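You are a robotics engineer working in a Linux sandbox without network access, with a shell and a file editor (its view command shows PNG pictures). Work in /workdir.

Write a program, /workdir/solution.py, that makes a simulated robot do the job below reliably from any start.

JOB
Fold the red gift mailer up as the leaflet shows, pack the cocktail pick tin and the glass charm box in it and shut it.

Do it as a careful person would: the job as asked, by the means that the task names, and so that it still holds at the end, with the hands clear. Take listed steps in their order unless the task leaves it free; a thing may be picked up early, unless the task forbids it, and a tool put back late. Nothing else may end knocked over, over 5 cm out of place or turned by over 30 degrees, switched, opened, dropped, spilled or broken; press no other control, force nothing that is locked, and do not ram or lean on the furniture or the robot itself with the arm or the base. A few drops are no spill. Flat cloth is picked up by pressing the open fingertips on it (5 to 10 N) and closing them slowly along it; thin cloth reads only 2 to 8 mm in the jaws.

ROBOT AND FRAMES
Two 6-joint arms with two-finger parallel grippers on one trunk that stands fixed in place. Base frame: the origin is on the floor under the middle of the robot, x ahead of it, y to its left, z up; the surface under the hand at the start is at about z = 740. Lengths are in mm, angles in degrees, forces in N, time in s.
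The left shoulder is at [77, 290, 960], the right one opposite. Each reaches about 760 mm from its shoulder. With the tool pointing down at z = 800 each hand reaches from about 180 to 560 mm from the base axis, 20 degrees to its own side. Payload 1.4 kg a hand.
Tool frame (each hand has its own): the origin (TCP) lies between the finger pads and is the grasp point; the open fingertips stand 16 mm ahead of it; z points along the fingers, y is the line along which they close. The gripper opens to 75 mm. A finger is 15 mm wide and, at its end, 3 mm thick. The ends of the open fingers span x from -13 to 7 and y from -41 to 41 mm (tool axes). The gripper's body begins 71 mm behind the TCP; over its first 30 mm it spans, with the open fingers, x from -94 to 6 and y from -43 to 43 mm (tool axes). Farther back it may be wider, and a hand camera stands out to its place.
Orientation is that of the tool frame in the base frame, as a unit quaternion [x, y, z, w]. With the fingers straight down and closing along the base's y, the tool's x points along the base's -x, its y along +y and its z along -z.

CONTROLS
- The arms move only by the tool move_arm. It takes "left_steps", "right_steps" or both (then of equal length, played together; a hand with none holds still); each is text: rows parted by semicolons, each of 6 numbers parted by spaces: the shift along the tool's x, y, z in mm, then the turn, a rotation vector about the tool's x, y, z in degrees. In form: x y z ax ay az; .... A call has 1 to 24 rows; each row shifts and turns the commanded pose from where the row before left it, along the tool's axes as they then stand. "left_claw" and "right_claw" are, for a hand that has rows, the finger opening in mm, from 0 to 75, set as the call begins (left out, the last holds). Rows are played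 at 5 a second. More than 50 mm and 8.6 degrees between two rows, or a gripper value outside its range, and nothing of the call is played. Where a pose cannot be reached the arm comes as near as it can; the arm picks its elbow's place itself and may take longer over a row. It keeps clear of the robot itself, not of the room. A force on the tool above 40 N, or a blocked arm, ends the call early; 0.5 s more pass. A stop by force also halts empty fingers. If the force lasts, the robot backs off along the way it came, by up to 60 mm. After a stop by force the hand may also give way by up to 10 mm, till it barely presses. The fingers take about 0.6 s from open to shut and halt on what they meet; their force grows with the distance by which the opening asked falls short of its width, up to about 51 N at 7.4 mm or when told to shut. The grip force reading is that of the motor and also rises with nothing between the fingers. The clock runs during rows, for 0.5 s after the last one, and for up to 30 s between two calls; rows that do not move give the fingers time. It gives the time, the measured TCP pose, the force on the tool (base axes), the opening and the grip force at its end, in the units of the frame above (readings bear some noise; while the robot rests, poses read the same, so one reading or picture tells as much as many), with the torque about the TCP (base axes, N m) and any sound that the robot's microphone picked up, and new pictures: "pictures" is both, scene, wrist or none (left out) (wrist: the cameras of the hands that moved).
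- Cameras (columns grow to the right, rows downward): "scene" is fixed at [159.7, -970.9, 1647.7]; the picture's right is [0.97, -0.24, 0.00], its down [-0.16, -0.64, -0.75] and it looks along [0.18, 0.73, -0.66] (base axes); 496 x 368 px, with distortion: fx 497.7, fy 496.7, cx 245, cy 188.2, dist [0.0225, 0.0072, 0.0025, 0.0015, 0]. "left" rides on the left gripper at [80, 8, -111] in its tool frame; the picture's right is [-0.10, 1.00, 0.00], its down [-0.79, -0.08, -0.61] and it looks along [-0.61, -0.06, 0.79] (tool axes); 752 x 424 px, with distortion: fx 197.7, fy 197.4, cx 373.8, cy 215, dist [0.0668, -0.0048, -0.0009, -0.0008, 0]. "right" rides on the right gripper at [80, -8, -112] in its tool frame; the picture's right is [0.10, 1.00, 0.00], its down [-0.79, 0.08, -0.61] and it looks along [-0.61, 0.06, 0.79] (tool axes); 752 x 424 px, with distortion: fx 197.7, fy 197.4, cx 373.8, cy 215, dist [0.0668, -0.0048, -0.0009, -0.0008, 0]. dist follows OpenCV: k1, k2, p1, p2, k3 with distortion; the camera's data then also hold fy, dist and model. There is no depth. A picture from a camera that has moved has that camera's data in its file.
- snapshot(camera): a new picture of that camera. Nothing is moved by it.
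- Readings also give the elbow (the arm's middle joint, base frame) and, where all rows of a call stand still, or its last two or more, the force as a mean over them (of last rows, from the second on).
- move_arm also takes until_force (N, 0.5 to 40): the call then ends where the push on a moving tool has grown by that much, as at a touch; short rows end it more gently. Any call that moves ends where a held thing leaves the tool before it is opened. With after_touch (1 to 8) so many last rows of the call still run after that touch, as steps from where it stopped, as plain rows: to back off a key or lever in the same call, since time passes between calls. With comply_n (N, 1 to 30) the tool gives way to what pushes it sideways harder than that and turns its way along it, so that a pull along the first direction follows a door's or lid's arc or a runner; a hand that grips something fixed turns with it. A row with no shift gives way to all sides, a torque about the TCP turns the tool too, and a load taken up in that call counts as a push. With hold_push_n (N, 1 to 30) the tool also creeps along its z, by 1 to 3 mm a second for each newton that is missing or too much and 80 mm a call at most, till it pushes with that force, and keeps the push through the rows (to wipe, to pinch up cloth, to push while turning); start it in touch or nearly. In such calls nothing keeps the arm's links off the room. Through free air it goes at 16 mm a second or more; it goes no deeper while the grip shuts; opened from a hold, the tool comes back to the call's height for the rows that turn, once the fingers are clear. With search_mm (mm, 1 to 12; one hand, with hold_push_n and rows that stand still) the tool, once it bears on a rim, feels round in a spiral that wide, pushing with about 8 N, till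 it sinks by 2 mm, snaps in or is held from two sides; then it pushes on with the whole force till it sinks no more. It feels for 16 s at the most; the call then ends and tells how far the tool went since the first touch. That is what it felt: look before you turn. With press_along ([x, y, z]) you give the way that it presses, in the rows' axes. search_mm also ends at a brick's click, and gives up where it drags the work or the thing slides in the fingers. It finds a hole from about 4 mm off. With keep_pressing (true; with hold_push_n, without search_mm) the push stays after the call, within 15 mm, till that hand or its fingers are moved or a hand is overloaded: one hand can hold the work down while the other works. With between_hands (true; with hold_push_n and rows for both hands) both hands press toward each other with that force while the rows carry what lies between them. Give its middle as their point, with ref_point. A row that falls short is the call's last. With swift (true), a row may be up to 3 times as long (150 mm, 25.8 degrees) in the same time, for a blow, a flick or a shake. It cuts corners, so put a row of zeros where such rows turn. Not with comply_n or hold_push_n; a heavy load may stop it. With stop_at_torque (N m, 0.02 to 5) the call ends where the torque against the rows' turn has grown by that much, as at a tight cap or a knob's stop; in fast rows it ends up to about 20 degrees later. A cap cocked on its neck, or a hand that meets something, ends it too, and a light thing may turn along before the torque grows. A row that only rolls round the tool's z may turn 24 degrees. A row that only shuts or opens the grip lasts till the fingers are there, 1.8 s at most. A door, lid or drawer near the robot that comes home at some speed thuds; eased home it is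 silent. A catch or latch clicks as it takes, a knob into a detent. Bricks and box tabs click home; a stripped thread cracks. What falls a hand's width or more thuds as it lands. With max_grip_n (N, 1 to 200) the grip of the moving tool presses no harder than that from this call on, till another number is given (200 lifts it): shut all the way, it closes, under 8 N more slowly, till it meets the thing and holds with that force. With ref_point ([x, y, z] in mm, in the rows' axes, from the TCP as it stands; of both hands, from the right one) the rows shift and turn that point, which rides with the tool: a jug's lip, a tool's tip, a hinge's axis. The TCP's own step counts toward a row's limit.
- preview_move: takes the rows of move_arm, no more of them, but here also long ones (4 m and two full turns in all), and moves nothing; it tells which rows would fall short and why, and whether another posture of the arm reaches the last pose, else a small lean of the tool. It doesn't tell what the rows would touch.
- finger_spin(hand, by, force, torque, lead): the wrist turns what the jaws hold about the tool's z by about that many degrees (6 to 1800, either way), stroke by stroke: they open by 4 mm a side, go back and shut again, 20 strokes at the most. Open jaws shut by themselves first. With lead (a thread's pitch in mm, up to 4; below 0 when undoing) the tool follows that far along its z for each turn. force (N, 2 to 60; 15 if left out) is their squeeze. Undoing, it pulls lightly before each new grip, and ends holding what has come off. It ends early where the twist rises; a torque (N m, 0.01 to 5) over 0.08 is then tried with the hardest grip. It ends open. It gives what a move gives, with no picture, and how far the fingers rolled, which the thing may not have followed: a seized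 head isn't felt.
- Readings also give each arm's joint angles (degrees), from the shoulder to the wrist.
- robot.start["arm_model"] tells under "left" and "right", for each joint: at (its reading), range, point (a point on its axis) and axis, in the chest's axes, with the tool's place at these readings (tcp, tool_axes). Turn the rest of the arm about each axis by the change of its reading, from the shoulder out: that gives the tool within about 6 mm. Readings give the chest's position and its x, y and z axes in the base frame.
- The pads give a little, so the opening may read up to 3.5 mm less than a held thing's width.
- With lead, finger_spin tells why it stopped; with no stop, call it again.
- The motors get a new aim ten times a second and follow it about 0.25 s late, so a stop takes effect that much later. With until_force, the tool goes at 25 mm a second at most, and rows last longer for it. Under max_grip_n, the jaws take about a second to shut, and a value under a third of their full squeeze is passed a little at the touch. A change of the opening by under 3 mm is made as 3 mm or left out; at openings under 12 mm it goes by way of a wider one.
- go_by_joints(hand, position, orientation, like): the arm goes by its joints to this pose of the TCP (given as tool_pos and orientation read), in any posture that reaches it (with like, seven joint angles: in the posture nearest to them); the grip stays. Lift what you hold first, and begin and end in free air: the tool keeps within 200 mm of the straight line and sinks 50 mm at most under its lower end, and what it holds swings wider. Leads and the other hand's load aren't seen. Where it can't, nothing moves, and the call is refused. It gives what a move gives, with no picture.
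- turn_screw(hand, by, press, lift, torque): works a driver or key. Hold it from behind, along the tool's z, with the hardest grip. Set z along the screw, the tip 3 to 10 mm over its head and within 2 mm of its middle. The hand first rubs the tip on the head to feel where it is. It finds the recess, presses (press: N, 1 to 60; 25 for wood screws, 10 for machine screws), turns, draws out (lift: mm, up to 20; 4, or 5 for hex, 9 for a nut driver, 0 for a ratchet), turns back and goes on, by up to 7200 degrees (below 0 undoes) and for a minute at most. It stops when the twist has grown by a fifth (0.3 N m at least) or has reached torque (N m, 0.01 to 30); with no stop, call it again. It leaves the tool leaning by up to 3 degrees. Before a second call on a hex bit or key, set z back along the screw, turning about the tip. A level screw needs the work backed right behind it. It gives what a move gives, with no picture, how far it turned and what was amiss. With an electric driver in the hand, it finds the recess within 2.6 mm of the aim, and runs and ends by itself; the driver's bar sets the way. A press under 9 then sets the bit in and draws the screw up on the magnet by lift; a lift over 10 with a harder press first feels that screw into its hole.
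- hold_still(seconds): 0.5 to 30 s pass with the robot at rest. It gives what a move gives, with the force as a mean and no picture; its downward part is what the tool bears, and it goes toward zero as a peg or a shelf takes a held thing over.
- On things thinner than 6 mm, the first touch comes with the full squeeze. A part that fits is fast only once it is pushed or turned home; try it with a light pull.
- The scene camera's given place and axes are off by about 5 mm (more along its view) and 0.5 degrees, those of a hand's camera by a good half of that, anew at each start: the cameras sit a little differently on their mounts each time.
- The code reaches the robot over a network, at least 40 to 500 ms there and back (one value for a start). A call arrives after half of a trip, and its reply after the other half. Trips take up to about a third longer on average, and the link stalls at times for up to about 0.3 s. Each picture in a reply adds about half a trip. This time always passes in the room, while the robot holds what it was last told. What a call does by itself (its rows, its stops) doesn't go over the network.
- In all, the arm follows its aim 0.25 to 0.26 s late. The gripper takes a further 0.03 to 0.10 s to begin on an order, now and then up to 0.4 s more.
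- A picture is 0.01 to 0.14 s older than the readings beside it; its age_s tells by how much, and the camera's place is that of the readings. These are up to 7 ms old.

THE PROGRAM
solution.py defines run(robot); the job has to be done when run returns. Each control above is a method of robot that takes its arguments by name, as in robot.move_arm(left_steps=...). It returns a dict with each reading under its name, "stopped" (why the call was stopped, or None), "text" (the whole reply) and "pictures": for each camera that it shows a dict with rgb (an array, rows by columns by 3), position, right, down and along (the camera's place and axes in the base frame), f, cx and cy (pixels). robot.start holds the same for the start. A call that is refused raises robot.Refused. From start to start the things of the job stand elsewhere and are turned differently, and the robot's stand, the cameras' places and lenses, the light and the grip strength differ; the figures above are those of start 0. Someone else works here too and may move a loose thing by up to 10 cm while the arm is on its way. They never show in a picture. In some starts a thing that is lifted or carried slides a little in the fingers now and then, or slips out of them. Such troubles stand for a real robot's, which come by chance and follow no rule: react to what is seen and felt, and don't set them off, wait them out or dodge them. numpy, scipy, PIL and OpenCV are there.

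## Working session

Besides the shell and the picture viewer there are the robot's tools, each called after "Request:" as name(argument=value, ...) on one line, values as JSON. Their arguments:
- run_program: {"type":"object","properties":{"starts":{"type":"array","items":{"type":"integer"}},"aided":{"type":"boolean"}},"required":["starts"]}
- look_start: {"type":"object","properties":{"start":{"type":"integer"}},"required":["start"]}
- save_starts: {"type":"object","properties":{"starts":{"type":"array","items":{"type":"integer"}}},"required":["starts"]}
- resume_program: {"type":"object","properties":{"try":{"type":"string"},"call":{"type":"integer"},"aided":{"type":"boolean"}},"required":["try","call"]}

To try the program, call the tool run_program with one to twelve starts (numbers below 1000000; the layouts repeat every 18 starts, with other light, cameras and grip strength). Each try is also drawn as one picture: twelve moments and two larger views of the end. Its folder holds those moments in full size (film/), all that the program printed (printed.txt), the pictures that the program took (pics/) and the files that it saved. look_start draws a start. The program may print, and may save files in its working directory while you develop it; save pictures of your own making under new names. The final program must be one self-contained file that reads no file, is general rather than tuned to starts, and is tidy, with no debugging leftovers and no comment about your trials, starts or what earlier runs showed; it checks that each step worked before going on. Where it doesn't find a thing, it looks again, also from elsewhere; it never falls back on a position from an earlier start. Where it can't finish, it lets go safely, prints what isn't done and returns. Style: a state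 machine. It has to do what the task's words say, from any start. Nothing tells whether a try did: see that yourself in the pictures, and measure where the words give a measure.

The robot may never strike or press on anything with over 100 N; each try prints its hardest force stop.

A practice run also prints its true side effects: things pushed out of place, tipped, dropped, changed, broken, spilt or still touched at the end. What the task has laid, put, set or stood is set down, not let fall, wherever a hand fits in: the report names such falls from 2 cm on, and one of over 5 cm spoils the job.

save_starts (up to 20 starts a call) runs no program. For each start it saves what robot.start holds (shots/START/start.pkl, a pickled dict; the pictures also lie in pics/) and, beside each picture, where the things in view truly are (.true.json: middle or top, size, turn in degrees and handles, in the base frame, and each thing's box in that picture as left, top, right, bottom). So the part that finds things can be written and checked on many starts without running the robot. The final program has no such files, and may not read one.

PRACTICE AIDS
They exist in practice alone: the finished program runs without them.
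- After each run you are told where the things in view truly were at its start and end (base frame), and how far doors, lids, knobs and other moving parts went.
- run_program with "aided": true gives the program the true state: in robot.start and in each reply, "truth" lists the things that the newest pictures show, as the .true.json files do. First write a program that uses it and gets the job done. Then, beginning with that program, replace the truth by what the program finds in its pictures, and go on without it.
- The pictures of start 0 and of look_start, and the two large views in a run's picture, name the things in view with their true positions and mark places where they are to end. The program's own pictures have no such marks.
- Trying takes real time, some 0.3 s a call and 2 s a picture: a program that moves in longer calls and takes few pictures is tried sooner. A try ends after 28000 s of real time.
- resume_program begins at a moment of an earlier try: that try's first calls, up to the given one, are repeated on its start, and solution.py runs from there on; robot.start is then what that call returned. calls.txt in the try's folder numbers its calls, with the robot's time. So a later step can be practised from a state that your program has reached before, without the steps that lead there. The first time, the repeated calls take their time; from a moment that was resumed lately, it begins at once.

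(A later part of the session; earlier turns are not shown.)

Request:
run_program(starts=[0,3,10,13], aided=true)

```text
start 0: the program ran to its end; ended at 1100 s after 443 calls; force stops 0; side effects: none; picture: runs/079_start0/film.png
truly, at the start (base frame, mm): red gift mailer middle [328.0, -20.0, 741.0], turned -52.0 degrees; cocktail pick tin middle [361.0, 320.0, 749.0], turned -172.0 degrees; red gift mailer inside top [331.0, -18.0, 743.0], turned -52.0 degrees; glass charm box middle [355.0, -288.0, 750.0], turned -124.0 degrees; red gift mailer left back ear middle [324.0, 124.0, 741.0], turned to 0.0 degrees (shut 90.0, open 0.0); red gift mailer right front ear middle [331.0, -164.0, 741.0], turned to -0.0 degrees (shut 90.0, open 0.0); red gift mailer right outer wall middle [405.0, -118.0, 741.0], turned to -0.0 degrees (shut 90.0, open 0.0); red gift mailer right wall top middle [427.0, -145.0, 741.0], turned to 0.0 degrees (shut 90.0, open 0.0); red gift mailer left outer wall middle [250.0, 78.0, 741.0], turned to -0.0 degrees (shut 90.0, open 0.0); red gift mailer left wall top middle [228.0, 105.0, 741.0], turned to 0.0 degrees (shut 90.0, open 0.0); red gift mailer right inner wall middle [448.0, -172.0, 741.0], turned to 0.0 degrees (shut 90.0, open 0.0); red gift mailer left lid wing middle [399.0, 171.0, 741.0], turned to 0.0 degrees (shut 90.0, open 0.0); red gift mailer left inner wall middle [207.0, 132.0, 741.0], turned to 0.0 degrees (shut 90.0, open 0.0); red gift mailer back wall middle [397.0, 35.0, 741.0], turned to -0.0 degrees (shut 90.0, open 0.0); red gift mailer front wall middle [259.0, -75.0, 741.0], turned to 0.0 degrees (shut 90.0, open 0.0); red gift mailer right back ear middle [467.0, -56.0,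 741.0], turned to 0.0 degrees (shut 90.0, open 0.0)
truly, at the end (base frame, mm): red gift mailer left wall top middle [424.0, 88.0, 805.0], turned to 80.4 degrees (shut 90.0, open 0.0); red gift mailer right wall top middle [441.0, -92.0, 805.0], turned to 80.2 degrees (shut 90.0, open 0.0); red gift mailer left outer wall middle [424.0, 91.0, 773.0], turned to 89.6 degrees (shut 90.0, open 0.0); red gift mailer left inner wall middle [425.0, 84.0, 775.0], turned to 98.8 degrees (shut 90.0, open 0.0); red gift mailer right outer wall middle [441.0, -95.0, 773.0], turned to 89.6 degrees (shut 90.0, open 0.0); red gift mailer right inner wall middle [440.0, -88.0, 775.0], turned to 99.0 degrees (shut 90.0, open 0.0); red gift mailer lid middle [433.0, -2.0, 802.0], turned to 91.5 degrees (shut 90.0, open 0.0); red gift mailer front wall middle [376.0, -7.0, 773.0], turned to 89.3 degrees (shut 90.0, open 0.0); mailer leaflet middle [719.0, -25.0, 873.0], turned -78.0 degrees
truly, parts that move: red gift mailer left back ear turns from 90 (shut) to 0 (open) degrees: 0 at the start, -10 to 152.4 on the way, 89.5 at the end; red gift mailer right front ear turns from 90 (shut) to 0 (open) degrees: -0 at the start, -16.8 to 148.7 on the way, 89.5 at the end; red gift mailer right outer wall turns from 90 (shut) to 0 (open) degrees: -0 at the start, -0 to 90.4 on the way, 89.6 at the end; red gift mailer right wall top turns from 90 (shut) to 0 (open) degrees: 0 at the start, -0.4 to 83.4 on the way, 80.2 at the end; red gift mailer left outer wall turns from 90 (shut) to 0 (open) degrees: -0 at the start, -0 to 90.4 on the way, 89.6 at the end; red gift mailer left wall top turns from 90 (shut) to 0 (open) degrees: 0 at the start, -0.4 to 98.2 on the way, 80.4 at the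 end; red gift mailer right inner wall turns from 90 (shut) to 0 (open) degrees: 0 at the start, 0 to 108.6 on the way, 99 at the end; red gift mailer left lid wing turns from 90 (shut) to 0 (open) degrees: 0 at the start, -1.5 to 89 on the way, 89 at the end
The mailer is folded, packed and shut.

start 3: the program ran to its end; ended at 407 s after 228 calls; force stops 0; side effects: none; picture: runs/079_start3/film.png
truly, at the start (base frame, mm): red gift mailer middle [371.0, 92.0, 741.0], turned -125.0 degrees; cocktail pick tin middle [424.0, 456.0, 749.0], turned -92.0 degrees; red gift mailer inside top [374.0, 89.0, 743.0], turned -125.0 degrees; glass charm box middle [438.0, -262.0, 750.0], turned -17.0 degrees; red gift mailer left front ear middle [366.0, 236.0, 741.0], turned to -0.0 degrees (shut 90.0, open 0.0); red gift mailer right lid wing middle [454.0, -95.0, 741.0], turned to 0.0 degrees (shut 90.0, open 0.0); red gift mailer left inner wall middle [482.0, 251.0, 741.0], turned to 0.0 degrees (shut 90.0, open 0.0)
truly, at the end (base frame, mm): red gift mailer middle [335.0, 14.0, 742.0], turned -79.0 degrees; cocktail pick tin middle [424.0, 456.0, 749.0], turned -92.0 degrees; red gift mailer inside top [339.0, 14.0, 743.0], turned -79.0 degrees; glass charm box middle [410.0, -342.0, 750.0], turned 91.0 degrees; red gift mailer left inner wall middle [299.0, 205.0, 742.0], turned to 0.0 degrees (shut 90.0, open 0.0); red gift mailer right inner wall middle [371.0, -177.0, 742.0], turned to -0.0 degrees (shut 90.0, open 0.0); red gift mailer left wall top middle [306.0, 171.0, 742.0], turned to 0.2 degrees (shut 90.0, open 0.0); red gift mailer right wall top middle [365.0, -143.0, 742.0], turned to 0.3 degrees (shut 90.0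, open 0.0); red gift mailer left back ear middle [397.0, 142.0, 754.0], turned to -1.5 degrees (shut 90.0, open 0.0); red gift mailer left outer wall middle [312.0, 137.0, 742.0], turned to -0.0 degrees (shut 90.0, open 0.0); red gift mailer left lid wing middle [475.0, 147.0, 795.0], turned to 2.3 degrees (shut 90.0, open 0.0); red gift mailer right outer wall middle [358.0, -109.0, 742.0], turned to 0.0 degrees (shut 90.0, open 0.0); red gift mailer right front ear middle [271.0, -115.0, 742.0], turned to 0.0 degrees (shut 90.0, open 0.0); red gift mailer right back ear middle [439.0, -84.0, 754.0], turned to 0.0 degrees (shut 90.0, open 0.0); red gift mailer left front ear middle [229.0, 111.0, 742.0], turned to 0.0 degrees (shut 90.0, open 0.0); red gift mailer right lid wing middle [515.0, -60.0, 794.0], turned to -0.1 degrees (shut 90.0, open 0.0)
truly, parts that move: red gift mailer left front ear turns from 90 (shut) to 0 (open) degrees: -0 at the start, -0 to -0 on the way, 0 at the end; red gift mailer right lid wing turns from 90 (shut) to 0 (open) degrees: 0 at the start, -0.1 to 0 on the way, -0.1 at the end; red gift mailer left inner wall turns from 90 (shut) to 0 (open) degrees: 0 at the start, 0 to 0.1 on the way, 0 at the end; red gift mailer left wall top turns from 90 (shut) to 0 (open) degrees: 0 at the start, -0.1 to 0.3 on the way, 0.2 at the end; red gift mailer right back ear turns from 90 (shut) to 0 (open) degrees: 0 at the start, 0 to 0 on the way, 0 at the end; red gift mailer right inner wall turns from 90 (shut) to 0 (open) degrees: 0 at the start, 0 to 0 on the way, -0 at the end; red gift mailer left outer wall turns from 90 (shut) to 0 (open) degrees: -0 at the start, -0 to -0 on the way, -0 at the end; red gift mailer right wall top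 turns from 90 (shut) to 0 (open) degrees: 0 at the start, 0 to 0.3 on the way, 0.3 at the end
Not done: could not bring the mailer to its place (state crease_back_wall; the steps after it are not done either).

start 10: the program ran to its end; ended at 47 s after 24 calls; force stops 0; side effects: none; picture: runs/079_start10/film.png
truly, at the start (base frame, mm): red gift mailer middle [364.0, 6.0, 741.0], turned -83.0 degrees; cocktail pick tin middle [413.0, 258.0, 749.0], turned -40.0 degrees; red gift mailer inside top [368.0, 6.0, 743.0], turned -83.0 degrees; glass charm box middle [423.0, -311.0, 750.0], turned -116.0 degrees; red gift mailer left wall top middle [344.0, 165.0, 741.0], turned to 0.0 degrees (shut 90.0, open 0.0); red gift mailer left inner wall middle [340.0, 199.0, 741.0], turned to 0.0 degrees (shut 90.0, open 0.0); red gift mailer right front ear middle [293.0, -119.0, 741.0], turned to -0.0 degrees (shut 90.0, open 0.0); red gift mailer left outer wall middle [349.0, 130.0, 741.0], turned to -0.0 degrees (shut 90.0, open 0.0); red gift mailer right outer wall middle [380.0, -118.0, 741.0], turned to -0.0 degrees (shut 90.0, open 0.0); red gift mailer right wall top middle [384.0, -153.0, 741.0], turned to 0.0 degrees (shut 90.0, open 0.0); red gift mailer right inner wall middle [389.0, -187.0, 741.0], turned to 0.0 degrees (shut 90.0, open 0.0); red gift mailer left back ear middle [436.0, 131.0, 741.0], turned to 0.0 degrees (shut 90.0, open 0.0); red gift mailer left front ear middle [264.0, 109.0, 741.0], turned to -0.0 degrees (shut 90.0, open 0.0); red gift mailer front wall middle [277.0, -5.0, 741.0], turned to 0.0 degrees (shut 90.0, open 0.0); red gift mailer right back ear middle [465.0, -97.0, 741.0], turned to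 0.0 degrees (shut 90.0, open 0.0); red gift mailer left lid wing middle [525.0, 132.0, 741.0], turned to 0.0 degrees (shut 90.0, open 0.0)
truly, at the end (base frame, mm): red gift mailer middle [364.0, 6.0, 741.0], turned -83.0 degrees; cocktail pick tin middle [413.0, 258.0, 749.0], turned -40.0 degrees; red gift mailer inside top [368.0, 6.0, 743.0], turned -83.0 degrees; glass charm box middle [423.0, -311.0, 750.0], turned -116.0 degrees; red gift mailer left inner wall middle [340.0, 199.0, 741.0], turned to 0.0 degrees (shut 90.0, open 0.0); red gift mailer right inner wall middle [389.0, -187.0, 741.0], turned to 0.0 degrees (shut 90.0, open 0.0); red gift mailer right wall top middle [384.0, -153.0, 741.0], turned to 0.0 degrees (shut 90.0, open 0.0); red gift mailer left wall top middle [344.0, 165.0, 741.0], turned to 0.0 degrees (shut 90.0, open 0.0); red gift mailer right front ear middle [293.0, -119.0, 741.0], turned to -0.0 degrees (shut 90.0, open 0.0); red gift mailer right outer wall middle [380.0, -118.0, 741.0], turned to -0.0 degrees (shut 90.0, open 0.0); red gift mailer left outer wall middle [349.0, 130.0, 741.0], turned to -0.0 degrees (shut 90.0, open 0.0); red gift mailer left front ear middle [264.0, 109.0, 741.0], turned to -0.0 degrees (shut 90.0, open 0.0); red gift mailer left back ear middle [436.0, 131.0, 741.0], turned to 0.0 degrees (shut 90.0, open 0.0); red gift mailer right back ear middle [465.0, -97.0, 741.0], turned to 0.0 degrees (shut 90.0, open 0.0); red gift mailer left lid wing middle [525.0, 132.0, 741.0], turned to 0.0 degrees (shut 90.0, open 0.0); red gift mailer front wall middle [277.0, -5.0, 741.0], turned to 0.0 degrees (shut 90.0, open 0.0)
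truly, parts that move: red gift mailer left wall top turns from 90 (shut) to 0 (open) degrees: 0 at the start, 0 to 0 on the way, 0 at the end; red gift mailer left inner wall turns from 90 (shut) to 0 (open) degrees: 0 at the start, 0 to 0 on the way, 0 at the end; red gift mailer right front ear turns from 90 (shut) to 0 (open) degrees: -0 at the start, -0 to -0 on the way, -0 at the end; red gift mailer left outer wall turns from 90 (shut) to 0 (open) degrees: -0 at the start, -0 to -0 on the way, -0 at the end; red gift mailer right outer wall turns from 90 (shut) to 0 (open) degrees: -0 at the start, -0 to -0 on the way, -0 at the end; red gift mailer right wall top turns from 90 (shut) to 0 (open) degrees: 0 at the start, 0 to 0 on the way, 0 at the end; red gift mailer right inner wall turns from 90 (shut) to 0 (open) degrees: 0 at the start, 0 to 0 on the way, 0 at the end; red gift mailer left back ear turns from 90 (shut) to 0 (open) degrees: 0 at the start, 0 to 0 on the way, 0 at the end
calibrate: the cocktail pick tin is not where it was
calibrate: the cocktail pick tin is not where it was
calibrate: the cocktail pick tin is not where it was
calibrate: the cocktail pick tin is not where it was
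calibrate: the cocktail pick tin is not where it was
Not done: could not move the cocktail pick tin aside (state calibrate; the steps after it are not done either).

start 13: the program ran to its end; ended at 850 s after 435 calls; force stops 0; side effects: none; picture: runs/079_start13/film.png
truly, at the start (base frame, mm): red gift mailer middle [347.0, -16.0, 741.0], turned -71.0 degrees; cocktail pick tin middle [508.0, 275.0, 749.0], turned 148.0 degrees; red gift mailer inside top [350.0, -15.0, 743.0], turned -71.0 degrees; glass charm box middle [484.0, -308.0, 750.0], turned 47.0 degrees; red gift mailer left outer wall middle [306.0, 102.0, 741.0], turned to -0.0 degrees (shut 90.0, open 0.0); red gift mailer left wall top middle [295.0, 135.0, 741.0], turned to 0.0 degrees (shut 90.0, open 0.0); red gift mailer right front ear middle [302.0, -153.0, 741.0], turned to -0.0 degrees (shut 90.0, open 0.0); red gift mailer left inner wall middle [284.0, 168.0, 741.0], turned to 0.0 degrees (shut 90.0, open 0.0); red gift mailer right outer wall middle [387.0, -134.0, 741.0], turned to -0.0 degrees (shut 90.0, open 0.0); red gift mailer left back ear middle [391.0, 121.0, 741.0], turned to 0.0 degrees (shut 90.0, open 0.0); red gift mailer front wall middle [263.0, -44.0, 741.0], turned to 0.0 degrees (shut 90.0, open 0.0); red gift mailer right wall top middle [398.0, -167.0, 741.0], turned to 0.0 degrees (shut 90.0, open 0.0); red gift mailer left front ear middle [227.0, 65.0, 741.0], turned to -0.0 degrees (shut 90.0, open 0.0); red gift mailer right inner wall middle [409.0, -200.0, 741.0], turned to 0.0 degrees (shut 90.0, open 0.0); red gift mailer right back ear middle [466.0, -97.0, 741.0], turned to 0.0 degrees (shut 90.0, open 0.0); red gift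 mailer back wall middle [430.0, 12.0, 741.0], turned to -0.0 degrees (shut 90.0, open 0.0)
truly, at the end (base frame, mm): red gift mailer middle [418.0, 6.0, 741.0], turned -87.0 degrees; cocktail pick tin middle [410.0, 342.0, 749.0], turned 89.0 degrees; red gift mailer inside top [422.0, 7.0, 743.0], turned -87.0 degrees; glass charm box middle [396.0, -356.0, 750.0], turned 89.0 degrees; red gift mailer left inner wall middle [409.0, 194.0, 775.0], turned to 1.1 degrees (shut 90.0, open 0.0); red gift mailer left lid wing middle [483.0, 115.0, 859.0], turned to 5.1 degrees (shut 90.0, open 0.0); red gift mailer right inner wall middle [426.0, -138.0, 796.0], turned to 61.6 degrees (shut 90.0, open 0.0); red gift mailer left wall top middle [410.0, 162.0, 763.0], turned to 1.0 degrees (shut 90.0, open 0.0); red gift mailer right wall top middle [427.0, -149.0, 765.0], turned to 33.4 degrees (shut 90.0, open 0.0); red gift mailer right lid wing middle [496.0, -95.0, 859.0], turned to -0.0 degrees (shut 90.0, open 0.0); red gift mailer left outer wall middle [412.0, 130.0, 752.0], turned to 18.9 degrees (shut 90.0, open 0.0); red gift mailer left front ear middle [379.0, 96.0, 774.0], turned to 85.6 degrees (shut 90.0, open 0.0); red gift mailer left back ear middle [450.0, 103.0, 775.0], turned to 79.1 degrees (shut 90.0, open 0.0); red gift mailer right front ear middle [389.0, -87.0, 774.0], turned to 86.5 degrees (shut 90.0, open 0.0); red gift mailer right outer wall middle [425.0, -117.0, 752.0], turned to 18.8 degrees (shut 90.0, open 0.0); red gift mailer right back ear middle [460.0, -86.0, 775.0], turned to 79.2 degrees (shut 90.0, open 0.0)
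truly, parts that move: red gift mailer left outer wall turns from 90 (shut) to 0 (open) degrees: -0 at the start, -0.4 to 51.2 on the way, 18.9 at the end; red gift mailer left wall top turns from 90 (shut) to 0 (open) degrees: 0 at the start, -0.4 to 8.6 on the way, 1 at the end; red gift mailer right front ear turns from 90 (shut) to 0 (open) degrees: -0 at the start, -13.3 to 148.7 on the way, 86.5 at the end; red gift mailer left inner wall turns from 90 (shut) to 0 (open) degrees: 0 at the start, -0.2 to 7.6 on the way, 1.1 at the end; red gift mailer right outer wall turns from 90 (shut) to 0 (open) degrees: -0 at the start, -1.2 to 90.4 on the way, 18.8 at the end; red gift mailer left back ear turns from 90 (shut) to 0 (open) degrees: 0 at the start, -8.7 to 156.4 on the way, 79.1 at the end; red gift mailer front wall turns from 90 (shut) to 0 (open) degrees: 0 at the start, 0 to 141.3 on the way, 84.6 at the end; red gift mailer right wall top turns from 90 (shut) to 0 (open) degrees: 0 at the start, -0.5 to 73.6 on the way, 33.4 at the end
Not done: could not roll the right inner wall in (state lock_side_walls; the steps after it are not done either).
```

```bash
cd /workdir; cat > s.sh <<'E'
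# s.sh RUNGLOB : states, looks, troubles
for d in runs/$1*; do echo "#### $d"; grep -E '===|LOOK|item|OVERR|>>|Trace|Error' $d/out.txt | sed 's/ real=[0-9]*//' | cut -c1-${2:-200}; done
E
cat > r.sh <<'E'
# r.sh RUN FROM TO : call lines
awk -v a=$2 -v b=$3 '{n=($1=="===")?$2:$1; if (n ~ /^[0-9]+$/) c=n+0; if (c>=a && c<=b) print}' runs/$1*/out.txt | cut -c1-${4:-220}
E
sh s.sh 079_start0
```

```text
#### runs/079_start0
=== 0 find_blank t=0 [380.   0. -90.] 
  LOOK True err [0.2 0.6 0.7]  
=== 3 calibrate t=9 [328.2 -19.4 -51.3] 
  item cocktail pick tin [359. 318.  12.] err [-2. -2.] 4
  LOOK True err [0.3 0.4 0.8]  
=== 17 calibrate t=40 [328.3 -19.6 -51.2] 
  item glass charm box [ 356.5 -286.    55. ] err [1.5 2. ] -1
  LOOK True err [0.5 0.2 0.7]  
=== 31 calibrate t=68 [328.5 -19.8 -51.3] 
  LOOK True err [-1.   0.2  0.7]  
=== 42 calibrate t=91 [285.  -10.8 -77.3] 
  LOOK True err [-2.   0.1 -0. ]  
=== 49 calibrate t=108 [280.   -5.9 -86. ] 
  LOOK True err [2.4 1.9 0.4]  
=== 61 lift_back_wall t=145 [284.4  -4.1 -85.6] 
  LOOK True err [3.9 1.7 0.2]  
=== 90 lift_back_wall t=204 [284.9  -4.3 -85.8] bw=31
=== 90 crease_back_wall t=204 [284.9  -4.3 -85.8] bw=31
  LOOK True err [3.8 2.7 0.2]  
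=== 103 crease_back_wall t=231 [335.8   0.7 -86.8] bw=31
  LOOK True err [3.2 2.  0.3]  
=== 111 crease_back_wall t=249 [353.2   1.  -90.7] bw=31
  LOOK True err [2.6 2.4 0.2]  
=== 134 crease_back_wall t=318 [351.6   1.4 -90.8] bw=141
=== 134 lift_front_wall t=318 [351.6   1.4 -90.8] bw=141
  LOOK True err [3.3 2.3 0.7]  
=== 141 lift_front_wall t=335 [388.3   0.3 -90.3] bw=141
  LOOK True err [1.1 3.4 0.9]  base 20/20
  LOOK True err [2.1 3.1 1. ]  
=== 157 lift_front_wall t=380 [390.1   2.1 -90. ] fw=45 bw=68
=== 157 crease_front_wall t=380 [390.1   2.1 -90. ] fw=45 bw=68
  LOOK True err [2.8 2.6 0.1] lfe=0/-6 rfe=0/-6 
=== 182 crease_front_wall t=450 [390.8   1.6 -89.9] fw=85 bw=68 lfe=-6 rfe=-6
=== 182 fold_ears t=450 [390.8   1.6 -89.9] fw=85 bw=68 lfe=-6 rfe=-6
  LOOK True err [2.9 2.6 0.1] lfe=0/-6 rfe=0/-6 rbe=85/81 
=== 200 fold_ears t=494 [390.9   1.6 -89.9] fw=85 bw=67 lfe=-6 rfe=-6 rbe=81
  LOOK True err [2.9 2.9 0.2] lfe=0/-6 lbe=84/80 rfe=0/-6 rbe=85/81 
=== 218 fold_ears t=538 [390.9   1.9 -89.8] fw=85 bw=68 lfe=-6 lbe=80 rfe=-6 rbe=81
  LOOK True err [2.2 3.1 0.9] lfe=0/-6 lbe=84/80 rbe=85/81 
=== 234 fold_ears t=583 [392.2   3.1 -89.1] fw=84 bw=68 lfe=-6 lbe=80 rfe=87 rbe=81
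  LOOK True err [2.4 2.4 0.9] lbe=84/80 rbe=85/81 
=== 250 fold_ears t=629 [391.4   2.4 -89.1] fw=85 bw=68 lfe=87 lbe=80 rfe=87 rbe=81
=== 250 lift_outer_walls t=629 [391.4   2.4 -89.1] fw=85 bw=68 lfe=87 lbe=80 rfe=87 rbe=81
  LOOK True err [2.1 3.6 0.1] lbe=84/80 rbe=85/81 
=== 268 lift_outer_walls t=672 [397.1  10.6 -87.9] fw=85 bw=68 lfe=87 lbe=80 rfe=87 rbe=81 row=22
  LOOK True err [1.7 1.1 0.2] lbe=84/80 rbe=85/81 
=== 287 lift_outer_walls t=718 [407.7   2.1 -88.8] fw=85 bw=70 lfe=87 lbe=80 low=22 rfe=87 rbe=81 row=22
=== 287 lock_side_walls t=718 [407.7   2.1 -88.8] fw=85 bw=70 lfe=87 lbe=80 low=22 rfe=87 rbe=81 row=22
  LOOK True err [3.  1.3 1. ] l=-24/1 lbe=84/80 
  LOOK True err [2.6 8.9 1.7] lbe=84/80 rbe=85/90 row=42/90 rwt=95/75 riw=90/104 
=== 324 lock_side_walls t=801 [408.6   8.9 -87.3] fw=91 bw=83 lfe=87 lbe=80 low=20 rfe=90 rbe=90 row=90 rwt=75 riw=104
329 press_rim:1130 R(90 -11 64)e(0 1 0)o0 fw=87 rwt=80 riw=99 M(9 -3 y-2) >> ['heard: click, click']
  LOOK True err [2.4 8.6 0.5] tf=-6/-0 lbe=84/80 rbe=85/90 rwt=100/80 riw=88/99 
=== 332 lock_side_walls t=819 [408.4   8.6 -87.5] fw=88 bw=88 lfe=87 lbe=80 low=20 rfe=90 rbe=90 row=90 rwt=80 riw=99
  LOOK True err [4.2 5.6 0.8] rfe=85/90 rbe=85/90 
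362 release_front_wall:1042 R(54 -52 43)e(3 7 4)o3 M(8 4 y-1 t1) >> ['heard: click, click']
  LOOK True err [3.3 3.7 0.2] l=4/-1 tf=-6/-0 liw=94/99 
=== 365 lock_side_walls t=893 [423.3  -0.3 -87.8] fw=89 bw=89 lfe=90 lbe=90 low=90 lwt=80 liw=99 rfe=90 rbe=90 row=90 rwt=80 riw=99
=== 365 pack t=893 [423.3  -0.3 -87.8] fw=89 bw=89 lfe=90 lbe=90 low=90 lwt=80 liw=99 rfe=90 rbe=90 row=90 rwt=80 riw=99
  item cocktail pick tin [397. 347.  90.] err [-1.  2.] 0
  LOOK True err [2.9 3.  0.1] l=4/-1 tf=-6/-0 liw=94/99 
=== 380 pack t=931 [422.9  -1.  -87.9] fw=89 bw=89 lfe=90 lbe=90 low=90 lwt=80 liw=99 rfe=90 rbe=90 row=90 rwt=80 riw=99
=== 381 pack t=934 [422.9  -1.  -87.9] fw=89 bw=89 lfe=90 lbe=90 low=90 lwt=80 liw=99 rfe=90 rbe=90 row=90 rwt=80 riw=99
  item glass charm box [ 399.5 -349.    92. ] err [4.5 2. ] 1
  LOOK True err [ 3.   2.2 -0.1] l=6/-1 tf=-6/-0 liw=94/99 
=== 396 pack t=970 [423.   -1.8 -88.1] fw=89 bw=89 lfe=90 lbe=90 low=90 lwt=80 liw=99 rfe=90 rbe=90 row=90 rwt=80 riw=99
=== 396 pack t=970 [423.   -1.8 -88.1] fw=89 bw=89 lfe=90 lbe=90 low=90 lwt=80 liw=99 rfe=90 rbe=90 row=90 rwt=80 riw=99
=== 396 tuck_wings t=970 [423.   -1.8 -88.1] fw=89 bw=89 lfe=90 lbe=90 low=90 lwt=80 liw=99 rfe=90 rbe=90 row=90 rwt=80 riw=99
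  LOOK True err [3.7 1.9 0.2] l=5/-2 tf=36/13 liw=94/99 
=== 404 tuck_wings t=996 [422.7  -2.1 -87.8] fw=89 bw=89 tf=13 lfe=90 lbe=90 low=90 lwt=80 liw=99 rfe=90 rbe=90 row=90 rwt=80 riw=99
  LOOK True err [4.2 2.2 0.1] l=84/53 tf=120/19 liw=94/99 
=== 419 tuck_wings t=1047 [430.2  -1.8 -85.9] fw=90 bw=91 l=53 tf=19 lfe=90 lbe=90 low=90 lwt=80 liw=99 llw=88 rfe=90 rbe=90 row=90 rwt=80 riw=99 rlw=88
=== 419 shut_lid t=1047 [430.2  -1.8 -85.9] fw=90 bw=91 l=53 tf=19 lfe=90 lbe=90 low=90 lwt=80 liw=99 llw=88 rfe=90 rbe=90 row=90 rwt=80 riw=99 rlw=88
  LOOK True [436.6   0.3 -84.2] fw=92 bw=88 l=90 tf=90 lfe=83 lbe=84 low=90 lwt=80 liw=94 llw=88 rfe=85 rbe=85 row=87 rwt=80 riw=99 rlw=88
=== 443 shut_lid t=1099 [436.6   0.3 -84.2] fw=89 bw=91 l=92 tf=88 lfe=90 lbe=90 low=90 lwt=80 liw=99 llw=89 rfe=90 rbe=90 row=90 rwt=80 riw=99 rlw=89
```

View /workdir/runs/079_start0/film.png

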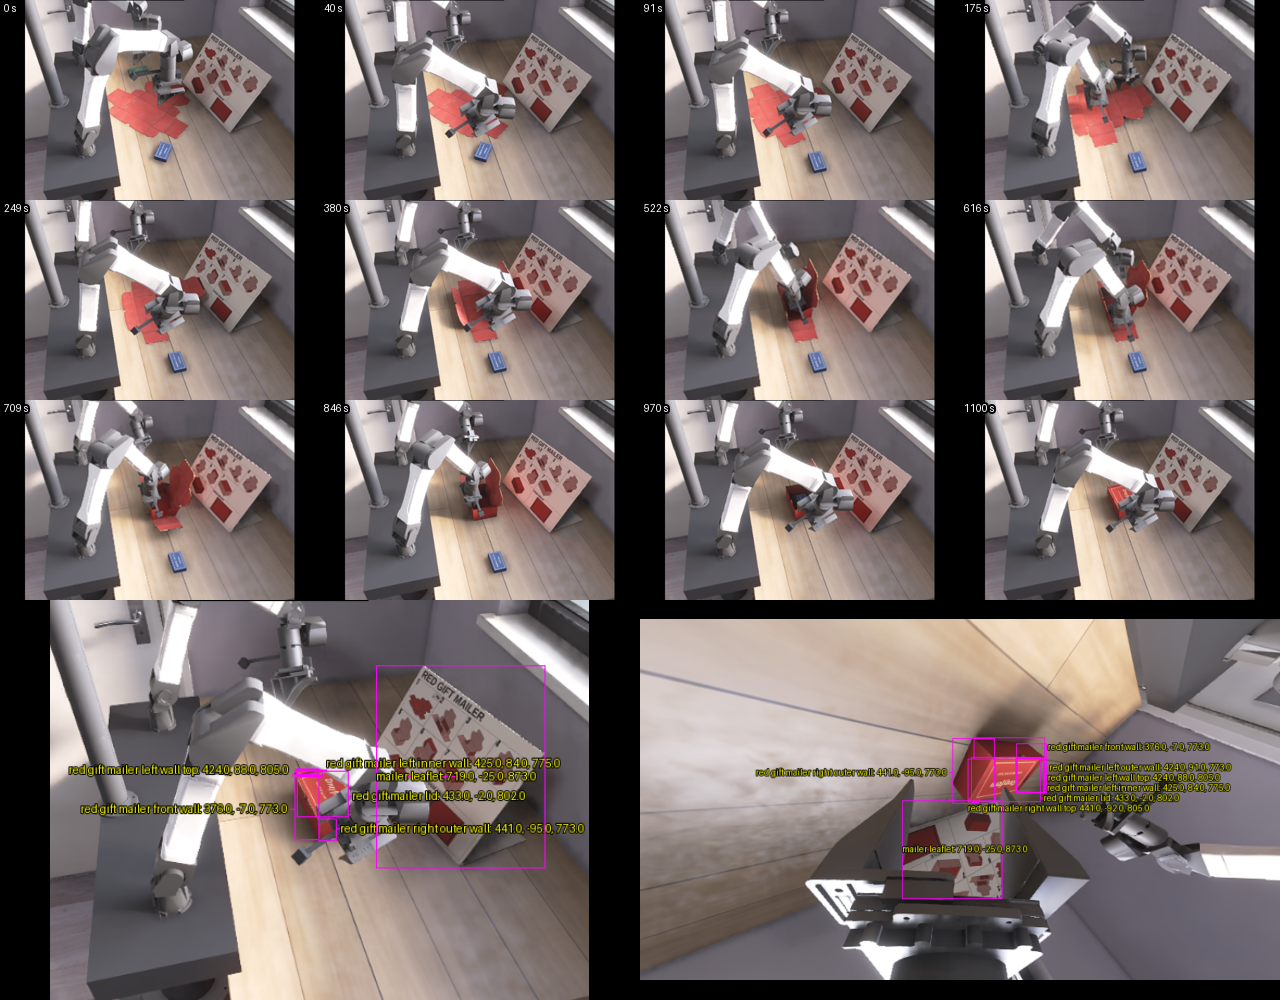

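```bash
cd /workdir && sh s.sh 079_start3 | head -40; sh r.sh 079_start3 88 135; sh r.sh 079_start10 0 12
```

```text
#### runs/079_start3
=== 0 find_blank t=0 [380.   0. -90.] 
  LOOK True err [-6.5 -8.9 -1. ]  
=== 2 calibrate t=5 [ 364.5   83.1 -126. ] 
  item glass charm box [ 422.5 -269.   -17. ] err [-15.5  -7. ] 0
  LOOK True err [-6.5 -8.7 -0.9]  
=== 15 calibrate t=28 [ 364.5   83.3 -125.9] 
  LOOK True err [-8.2 -6.7 -0.7]  
=== 26 calibrate t=47 [283.8  17.3 -97.7] 
  LOOK True err [-8.5 -6.5 -1. ]  
=== 33 calibrate t=60 [279.5   8.5 -93. ] 
  LOOK True err [-5.2 -8.3 -1.3]  
=== 45 lift_back_wall t=88 [282.8   6.7 -93.3] 
  LOOK True err [-4.4 -7.7 -1.2]  
=== 74 lift_back_wall t=134 [282.6   6.3 -93.2] bw=29 l=4 llw=3
=== 74 crease_back_wall t=134 [282.6   6.3 -93.2] bw=29 l=4 llw=3
  LOOK True err [-4.7 -9.2 -0.9]  
=== 86 crease_back_wall t=153 [325.3   2.8 -88.9] bw=29 l=4 llw=2
  LOOK True err [-5.3 -8.7 -1.3]  
=== 97 crease_back_wall t=170 [334.7   3.3 -84.3] bw=26 l=4 llw=2
  LOOK True err [-4.6 -9.2 -1. ]  
=== 108 crease_back_wall t=188 [334.4   1.8 -84. ] bw=25 l=4 llw=2
  LOOK True err [-4.6 -9.2 -1.5]  
=== 119 crease_back_wall t=206 [330.4   0.8 -82.5] bw=25 l=4 llw=2
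  LOOK True err [-4.9 -8.8 -1.7]  
=== 129 crease_back_wall t=223 [331.1   2.2 -82.7] bw=25 l=4 llw=2
  LOOK True err [-5.  -8.8 -1.1]  
=== 139 crease_back_wall t=240 [332.    2.2 -83.1] bw=25 l=4 llw=2
  LOOK True err [-4.5 -8.9 -1.2]  
=== 150 crease_back_wall t=257 [332.5   1.1 -83.2] bw=25 l=4 llw=2
  LOOK True err [-5.  -8.6 -1.3]  
=== 160 crease_back_wall t=274 [330.    1.4 -82.3] bw=25 l=4 llw=2
  LOOK True err [-5.1 -8.4 -0.8]  
=== 170 crease_back_wall t=292 [329.9  -0.4 -81.8] bw=25 l=4 llw=2
  LOOK True err [-5.  -8.8 -1. ]  
=== 181 crease_back_wall t=309 [330.    0.2 -82. ] bw=25 l=4 llw=2
  LOOK True err [-4.9 -8.9 -1.4]  
=== 191 crease_back_wall t=326 [336.1   0.1 -84.4] bw=25 l=4 llw=2
  LOOK True err [-4.4 -9.2 -1.1]  
=== 214 crease_back_wall t=384 [325.6   7.8 -84.1] bw=25 l=3 llw=2
88 drag:841 L(-143 1 3)e(-3 -9 -2)o0 R(140 6 4)e(0 -4 -1)o0 bw=26 M(-9 5 y1)
89 drag:842 L(-142 2 4)e(1 0 1)o0 R(140 7 4)e(0 1 0)o0 M(-9 5 y1)
90 slide:824<drag:843 L(-146 -14 2)e(-4 -15 -1)o0 R(143 -1 3)e(3 -7 -1)o0 M(-10 -8 y3)
91 slide:824<drag:843 L(-137 24 5)e(5 23 1)o0 R(141 8 3)e(0 2 -1)o0 M(-12 0 y3)
92 slide:824<drag:843 L(-136 11 3)e(6 9 -1)o0 R(137 10 4)e(-4 3 0)o0 M(-12 -5 y6)
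93 slide:824<drag:843 L(-139 5 3)e(3 3 -1)o0 R(137 11 4)e(-3 4 0)o0 M(-12 -9 y7)
94 slide:824<drag:843 L(-139 3 3)e(3 2 -1)o0 R(137 11 4)e(-4 4 0)o0 M(-12 -10 y7)
95 slide:824<drag:843 L(-140 3 3)e(2 1 -1)o0 R(137 11 4)e(-4 4 0)o0 M(-12 -10 y7)
96 drag:844 L(-198 -11 92)e(1 -4 -1)o0 R(197 5 95)e(1 4 1)o0 M(-12 -10 y7)
97 stand_by:775 L(-246 -32 148)e(-1 -2 -2)o75 R(245 -25 150)e(0 5 0)o75 M(-12 -10 y7)
  LOOK True err [-5.3 -8.7 -1.3]  
=== 97 crease_back_wall t=170 real=208 [334.7   3.3 -84.3] bw=26 l=4 llw=2
98 drag:839 L(-140 7 27)e(0 -3 -1)o0 R(140 6 27)e(0 -4 -1)o0 M(-8 6 y1)
99 drag:841 L(-144 2 3)e(-4 -8 -2)o0 R(140 4 4)e(0 -6 -1)o0 M(-8 6 y1)
100 drag:842 L(-144 2 3)e(0 0 0)o0 R(140 5 4)e(0 1 0)o0 M(-8 6 y1)
101 slide:824<drag:843 L(-148 -21 2)e(-4 -24 -1)o0 R(140 6 4)e(0 0 0)o0 M(-10 -7 y6)
102 slide:824<drag:843 L(-148 -4 2)e(-4 -6 -1)o0 R(140 6 4)e(0 1 0)o0 M(-10 1 y3)
103 slide:824<drag:843 L(-131 38 7)e(13 36 3)o0 R(139 5 4)e(0 0 0)o0 M(-10 2 y3)
104 slide:824<drag:843 L(-139 11 3)e(5 8 0)o0 R(140 6 4)e(0 0 0)o0 M(-10 -8 y7)
105 slide:824<drag:843 L(-140 7 3)e(4 4 -1)o0 R(139 5 4)e(-1 0 0)o0 M(-11 -11 y7)
106 slide:824<drag:843 L(-140 6 3)e(4 4 -1)o0 R(140 5 4)e(0 0 0)o0 M(-11 -11 y7)
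107 drag:844 L(-201 -6 92)e(-1 -3 -1)o0 R(200 -2 94)e(1 3 0)o0 M(-11 -11 y7)
108 stand_by:775 L(-245 -31 148)e(0 -1 -2)o74 R(246 -27 148)e(1 3 -2)o74 M(-11 -11 y7)
  LOOK True err [-4.6 -9.2 -1. ]  
=== 108 crease_back_wall t=188 real=230 [334.4   1.8 -84. ] bw=25 l=4 llw=2
109 drag:839 L(-140 6 27)e(0 -4 -1)o0 R(139 6 25)e(-1 -4 -3)o0 M(-9 6 y1)
110 drag:841 L(-145 1 3)e(-5 -9 -2)o0 R(140 5 4)e(0 -5 -1)o0 M(-9 6 y1)
111 drag:842 L(-144 1 4)e(1 0 1)o0 R(140 6 4)e(0 0 0)o0 M(-9 6 y1)
112 slide:824<drag:843 L(-148 -27 2)e(-5 -28 -1)o0 R(140 6 3)e(0 0 0)o0 M(-11 -10 y7)
113 slide:824<drag:843 L(-144 14 2)e(-1 13 -1)o0 R(141 7 3)e(1 1 0)o0 M(-10 -1 y4)
114 slide:824<drag:843 L(-138 22 4)e(5 21 0)o0 R(140 6 4)e(0 1 0)o0 M(-9 -4 y5)
115 slide:824<drag:843 L(-140 14 3)e(4 13 -1)o0 R(140 6 3)e(0 0 0)o0 M(-9 -8 y6)
116 slide:824<drag:843 L(-141 5 3)e(2 4 0)o0 R(139 6 4)e(-1 0 0)o0 M(-9 -12 y8)
117 slide:824<drag:843 L(-143 1 3)e(0 0 0)o0 R(139 6 4)e(-1 0 0)o0 M(-10 -15 y9)
118 drag:844 L(-204 -12 93)e(-1 -3 -1)o0 R(200 -3 94)e(1 2 0)o0 M(-10 -15 y9)
119 stand_by:775 L(-246 -31 147)e(-1 -1 -3)o75 R(246 -27 148)e(1 3 -2)o75 M(-10 -15 y9)
  LOOK True err [-4.6 -9.2 -1.5]  
=== 119 crease_back_wall t=206 real=254 [330.4   0.8 -82.5] bw=25 l=4 llw=2
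120 drag:839 L(-140 9 26)e(0 -1 -2)o0 R(138 6 28)e(-2 -4 0)o0 M(-9 6 y1)
121 drag:841 L(-144 4 3)e(-4 -6 -2)o0 R(140 3 3)e(0 -7 -2)o0 M(-9 6 y1)
122 drag:842 L(-144 4 3)e(0 1 0)o0 R(140 4 4)e(-1 1 0)o0 M(-9 6 y1)
123 slide:824<drag:843 L(-148 -14 3)e(-4 -18 -1)o0 R(141 4 4)e(1 -1 0)o0 M(-10 -5 y5)
124 slide:824<drag:843 L(-146 -5 2)e(-2 -9 -1)o0 R(143 6 4)e(3 1 0)o0 M(-8 -1 y4)
125 slide:824<drag:843 L(-136 37 4)e(7 33 1)o0 R(139 4 4)e(-1 0 0)o0 M(-10 3 y3)
126 slide:824<drag:843 L(-139 11 3)e(5 7 0)o0 R(140 4 4)e(1 0 0)o0 M(-9 -8 y7)
127 slide:824<drag:843 L(-142 3 3)e(1 -1 0)o0 R(138 3 4)e(-2 -1 1)o0 M(-11 -13 y8)
128 drag:844 L(-204 -10 91)e(-2 -3 -1)o0 R(197 -3 96)e(0 4 2)o0 M(-11 -14 y9)
129 stand_by:775 L(-246 -31 147)e(-1 -1 -3)o74 R(246 -27 149)e(1 3 -1)o75 M(-11 -14 y9)
  LOOK True err [-4.9 -8.8 -1.7]  
=== 129 crease_back_wall t=223 real=276 [331.1   2.2 -82.7] bw=25 l=4 llw=2
130 drag:839 L(-140 6 27)e(0 -4 -1)o0 R(140 6 27)e(0 -4 -1)o0 M(-8 6 y2)
131 drag:841 L(-144 2 3)e(-4 -8 -2)o0 R(141 4 3)e(1 -6 -2)o0 M(-8 6 y2)
132 drag:842 L(-145 2 3)e(0 1 0)o0 R(140 5 4)e(-1 1 0)o0 M(-8 6 y2)
133 slide:824<drag:843 L(-149 -15 2)e(-4 -18 -1)o0 R(140 5 3)e(0 0 0)o0 M(-10 -4 y5)
134 slide:824<drag:843 L(-147 -4 2)e(-2 -6 -1)o0 R(143 6 4)e(2 1 0)o0 M(-9 -1 y4)
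135 slide:824<drag:843 L(-135 32 3)e(9 30 0)o0 R(141 4 4)e(1 0 0)o0 M(-9 1 y3)
=== 0 find_blank t=0 real=0 [380.   0. -90.] 
  sight left 1.00 [-10.1  -0.7  -3.3] [ 0.3 -2.3 -2.4]
  sight right 1.00 [-8.6 -1.9  5.6] [ 0.1  0.3 -2.1]
1 stand_by:775 L(-247 0 148)e(-1 -1 -2)o75 R(241 -62 149)e(1 -1 -1)o75 M(-1 9 y0)
  sight left 1.00 [-5.4 -0.8 -7.1] [ 0.9 -4.  -2.5]
  sight right 0.99 [-7.5 -3.   7.2] [ 1.   0.9 -1.6]
calibration [ 0.4 -0.7  0.3 -1.9  0.6 -2.8  0.5  0.4  1.  -0.2  0.   0. ] [-0.6 -0.3 -0.7  1.3 -0.7  1.8 -0.3  0.4  0.1  0.1 -0.2 -0. ] [ 9.1  4.2 -0.5] [1.8 1.6 1.7 1.5]
2 stand_by:775 L(-246 0 149)e(-2 2 -1)o75 R(240 -61 150)e(-3 -3 0)o75 M(2 0 y0)
  LOOK True err [-0.2  2.1 -0.3]  
=== 2 calibrate t=4 real=7 [363.8   8.1 -83.3] 
3 pick:1152 L(-238 77 85)e(3 2 0)o75 M(2 0 y0)
4 withdraw:782 L(-237 77 84)e(1 0 -1)o75 R(237 -62 149)e(-3 -1 -1)o75 M(2 0 y0)
5 withdraw:790 L(-237 78 121)e(0 1 -3)o75 R(259 -62 182)e(-1 2 0)o75 M(2 0 y0)
6 stand_by:775 L(-245 -4 150)e(-1 -3 0)o75 R(240 -58 145)e(-3 1 -5)o75 M(2 0 y0)
  LOOK True err [-0.1  1.9 -0.3]  
=== 6 calibrate t=13 real=15 [363.9   7.9 -83.3] 
7 pick:1152 L(-237 75 84)e(2 -1 -1)o75 M(2 0 y0)
8 withdraw:782 L(-234 74 81)e(3 -1 -3)o75 R(237 -58 141)e(-3 0 -4)o75 M(2 0 y0)
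9 withdraw:790 L(-234 74 119)e(0 0 -2)o75 R(258 -60 173)e(-2 1 -1)o75 M(2 0 y0)
10 stand_by:775 L(-247 -1 149)e(-4 0 -1)o75 R(241 -61 148)e(-2 -2 -2)o75 M(2 0 y0)
  LOOK True err [-0.2  2.  -0.3]  
=== 10 calibrate t=21 real=22 [363.8   8.  -83.3] 
11 pick:1152 L(-238 76 85)e(1 -1 0)o75 M(2 0 y0)
12 withdraw:782 L(-237 76 85)e(1 0 0)o75 R(239 -64 145)e(-2 -3 -3)o75 M(2 0 y0)
```

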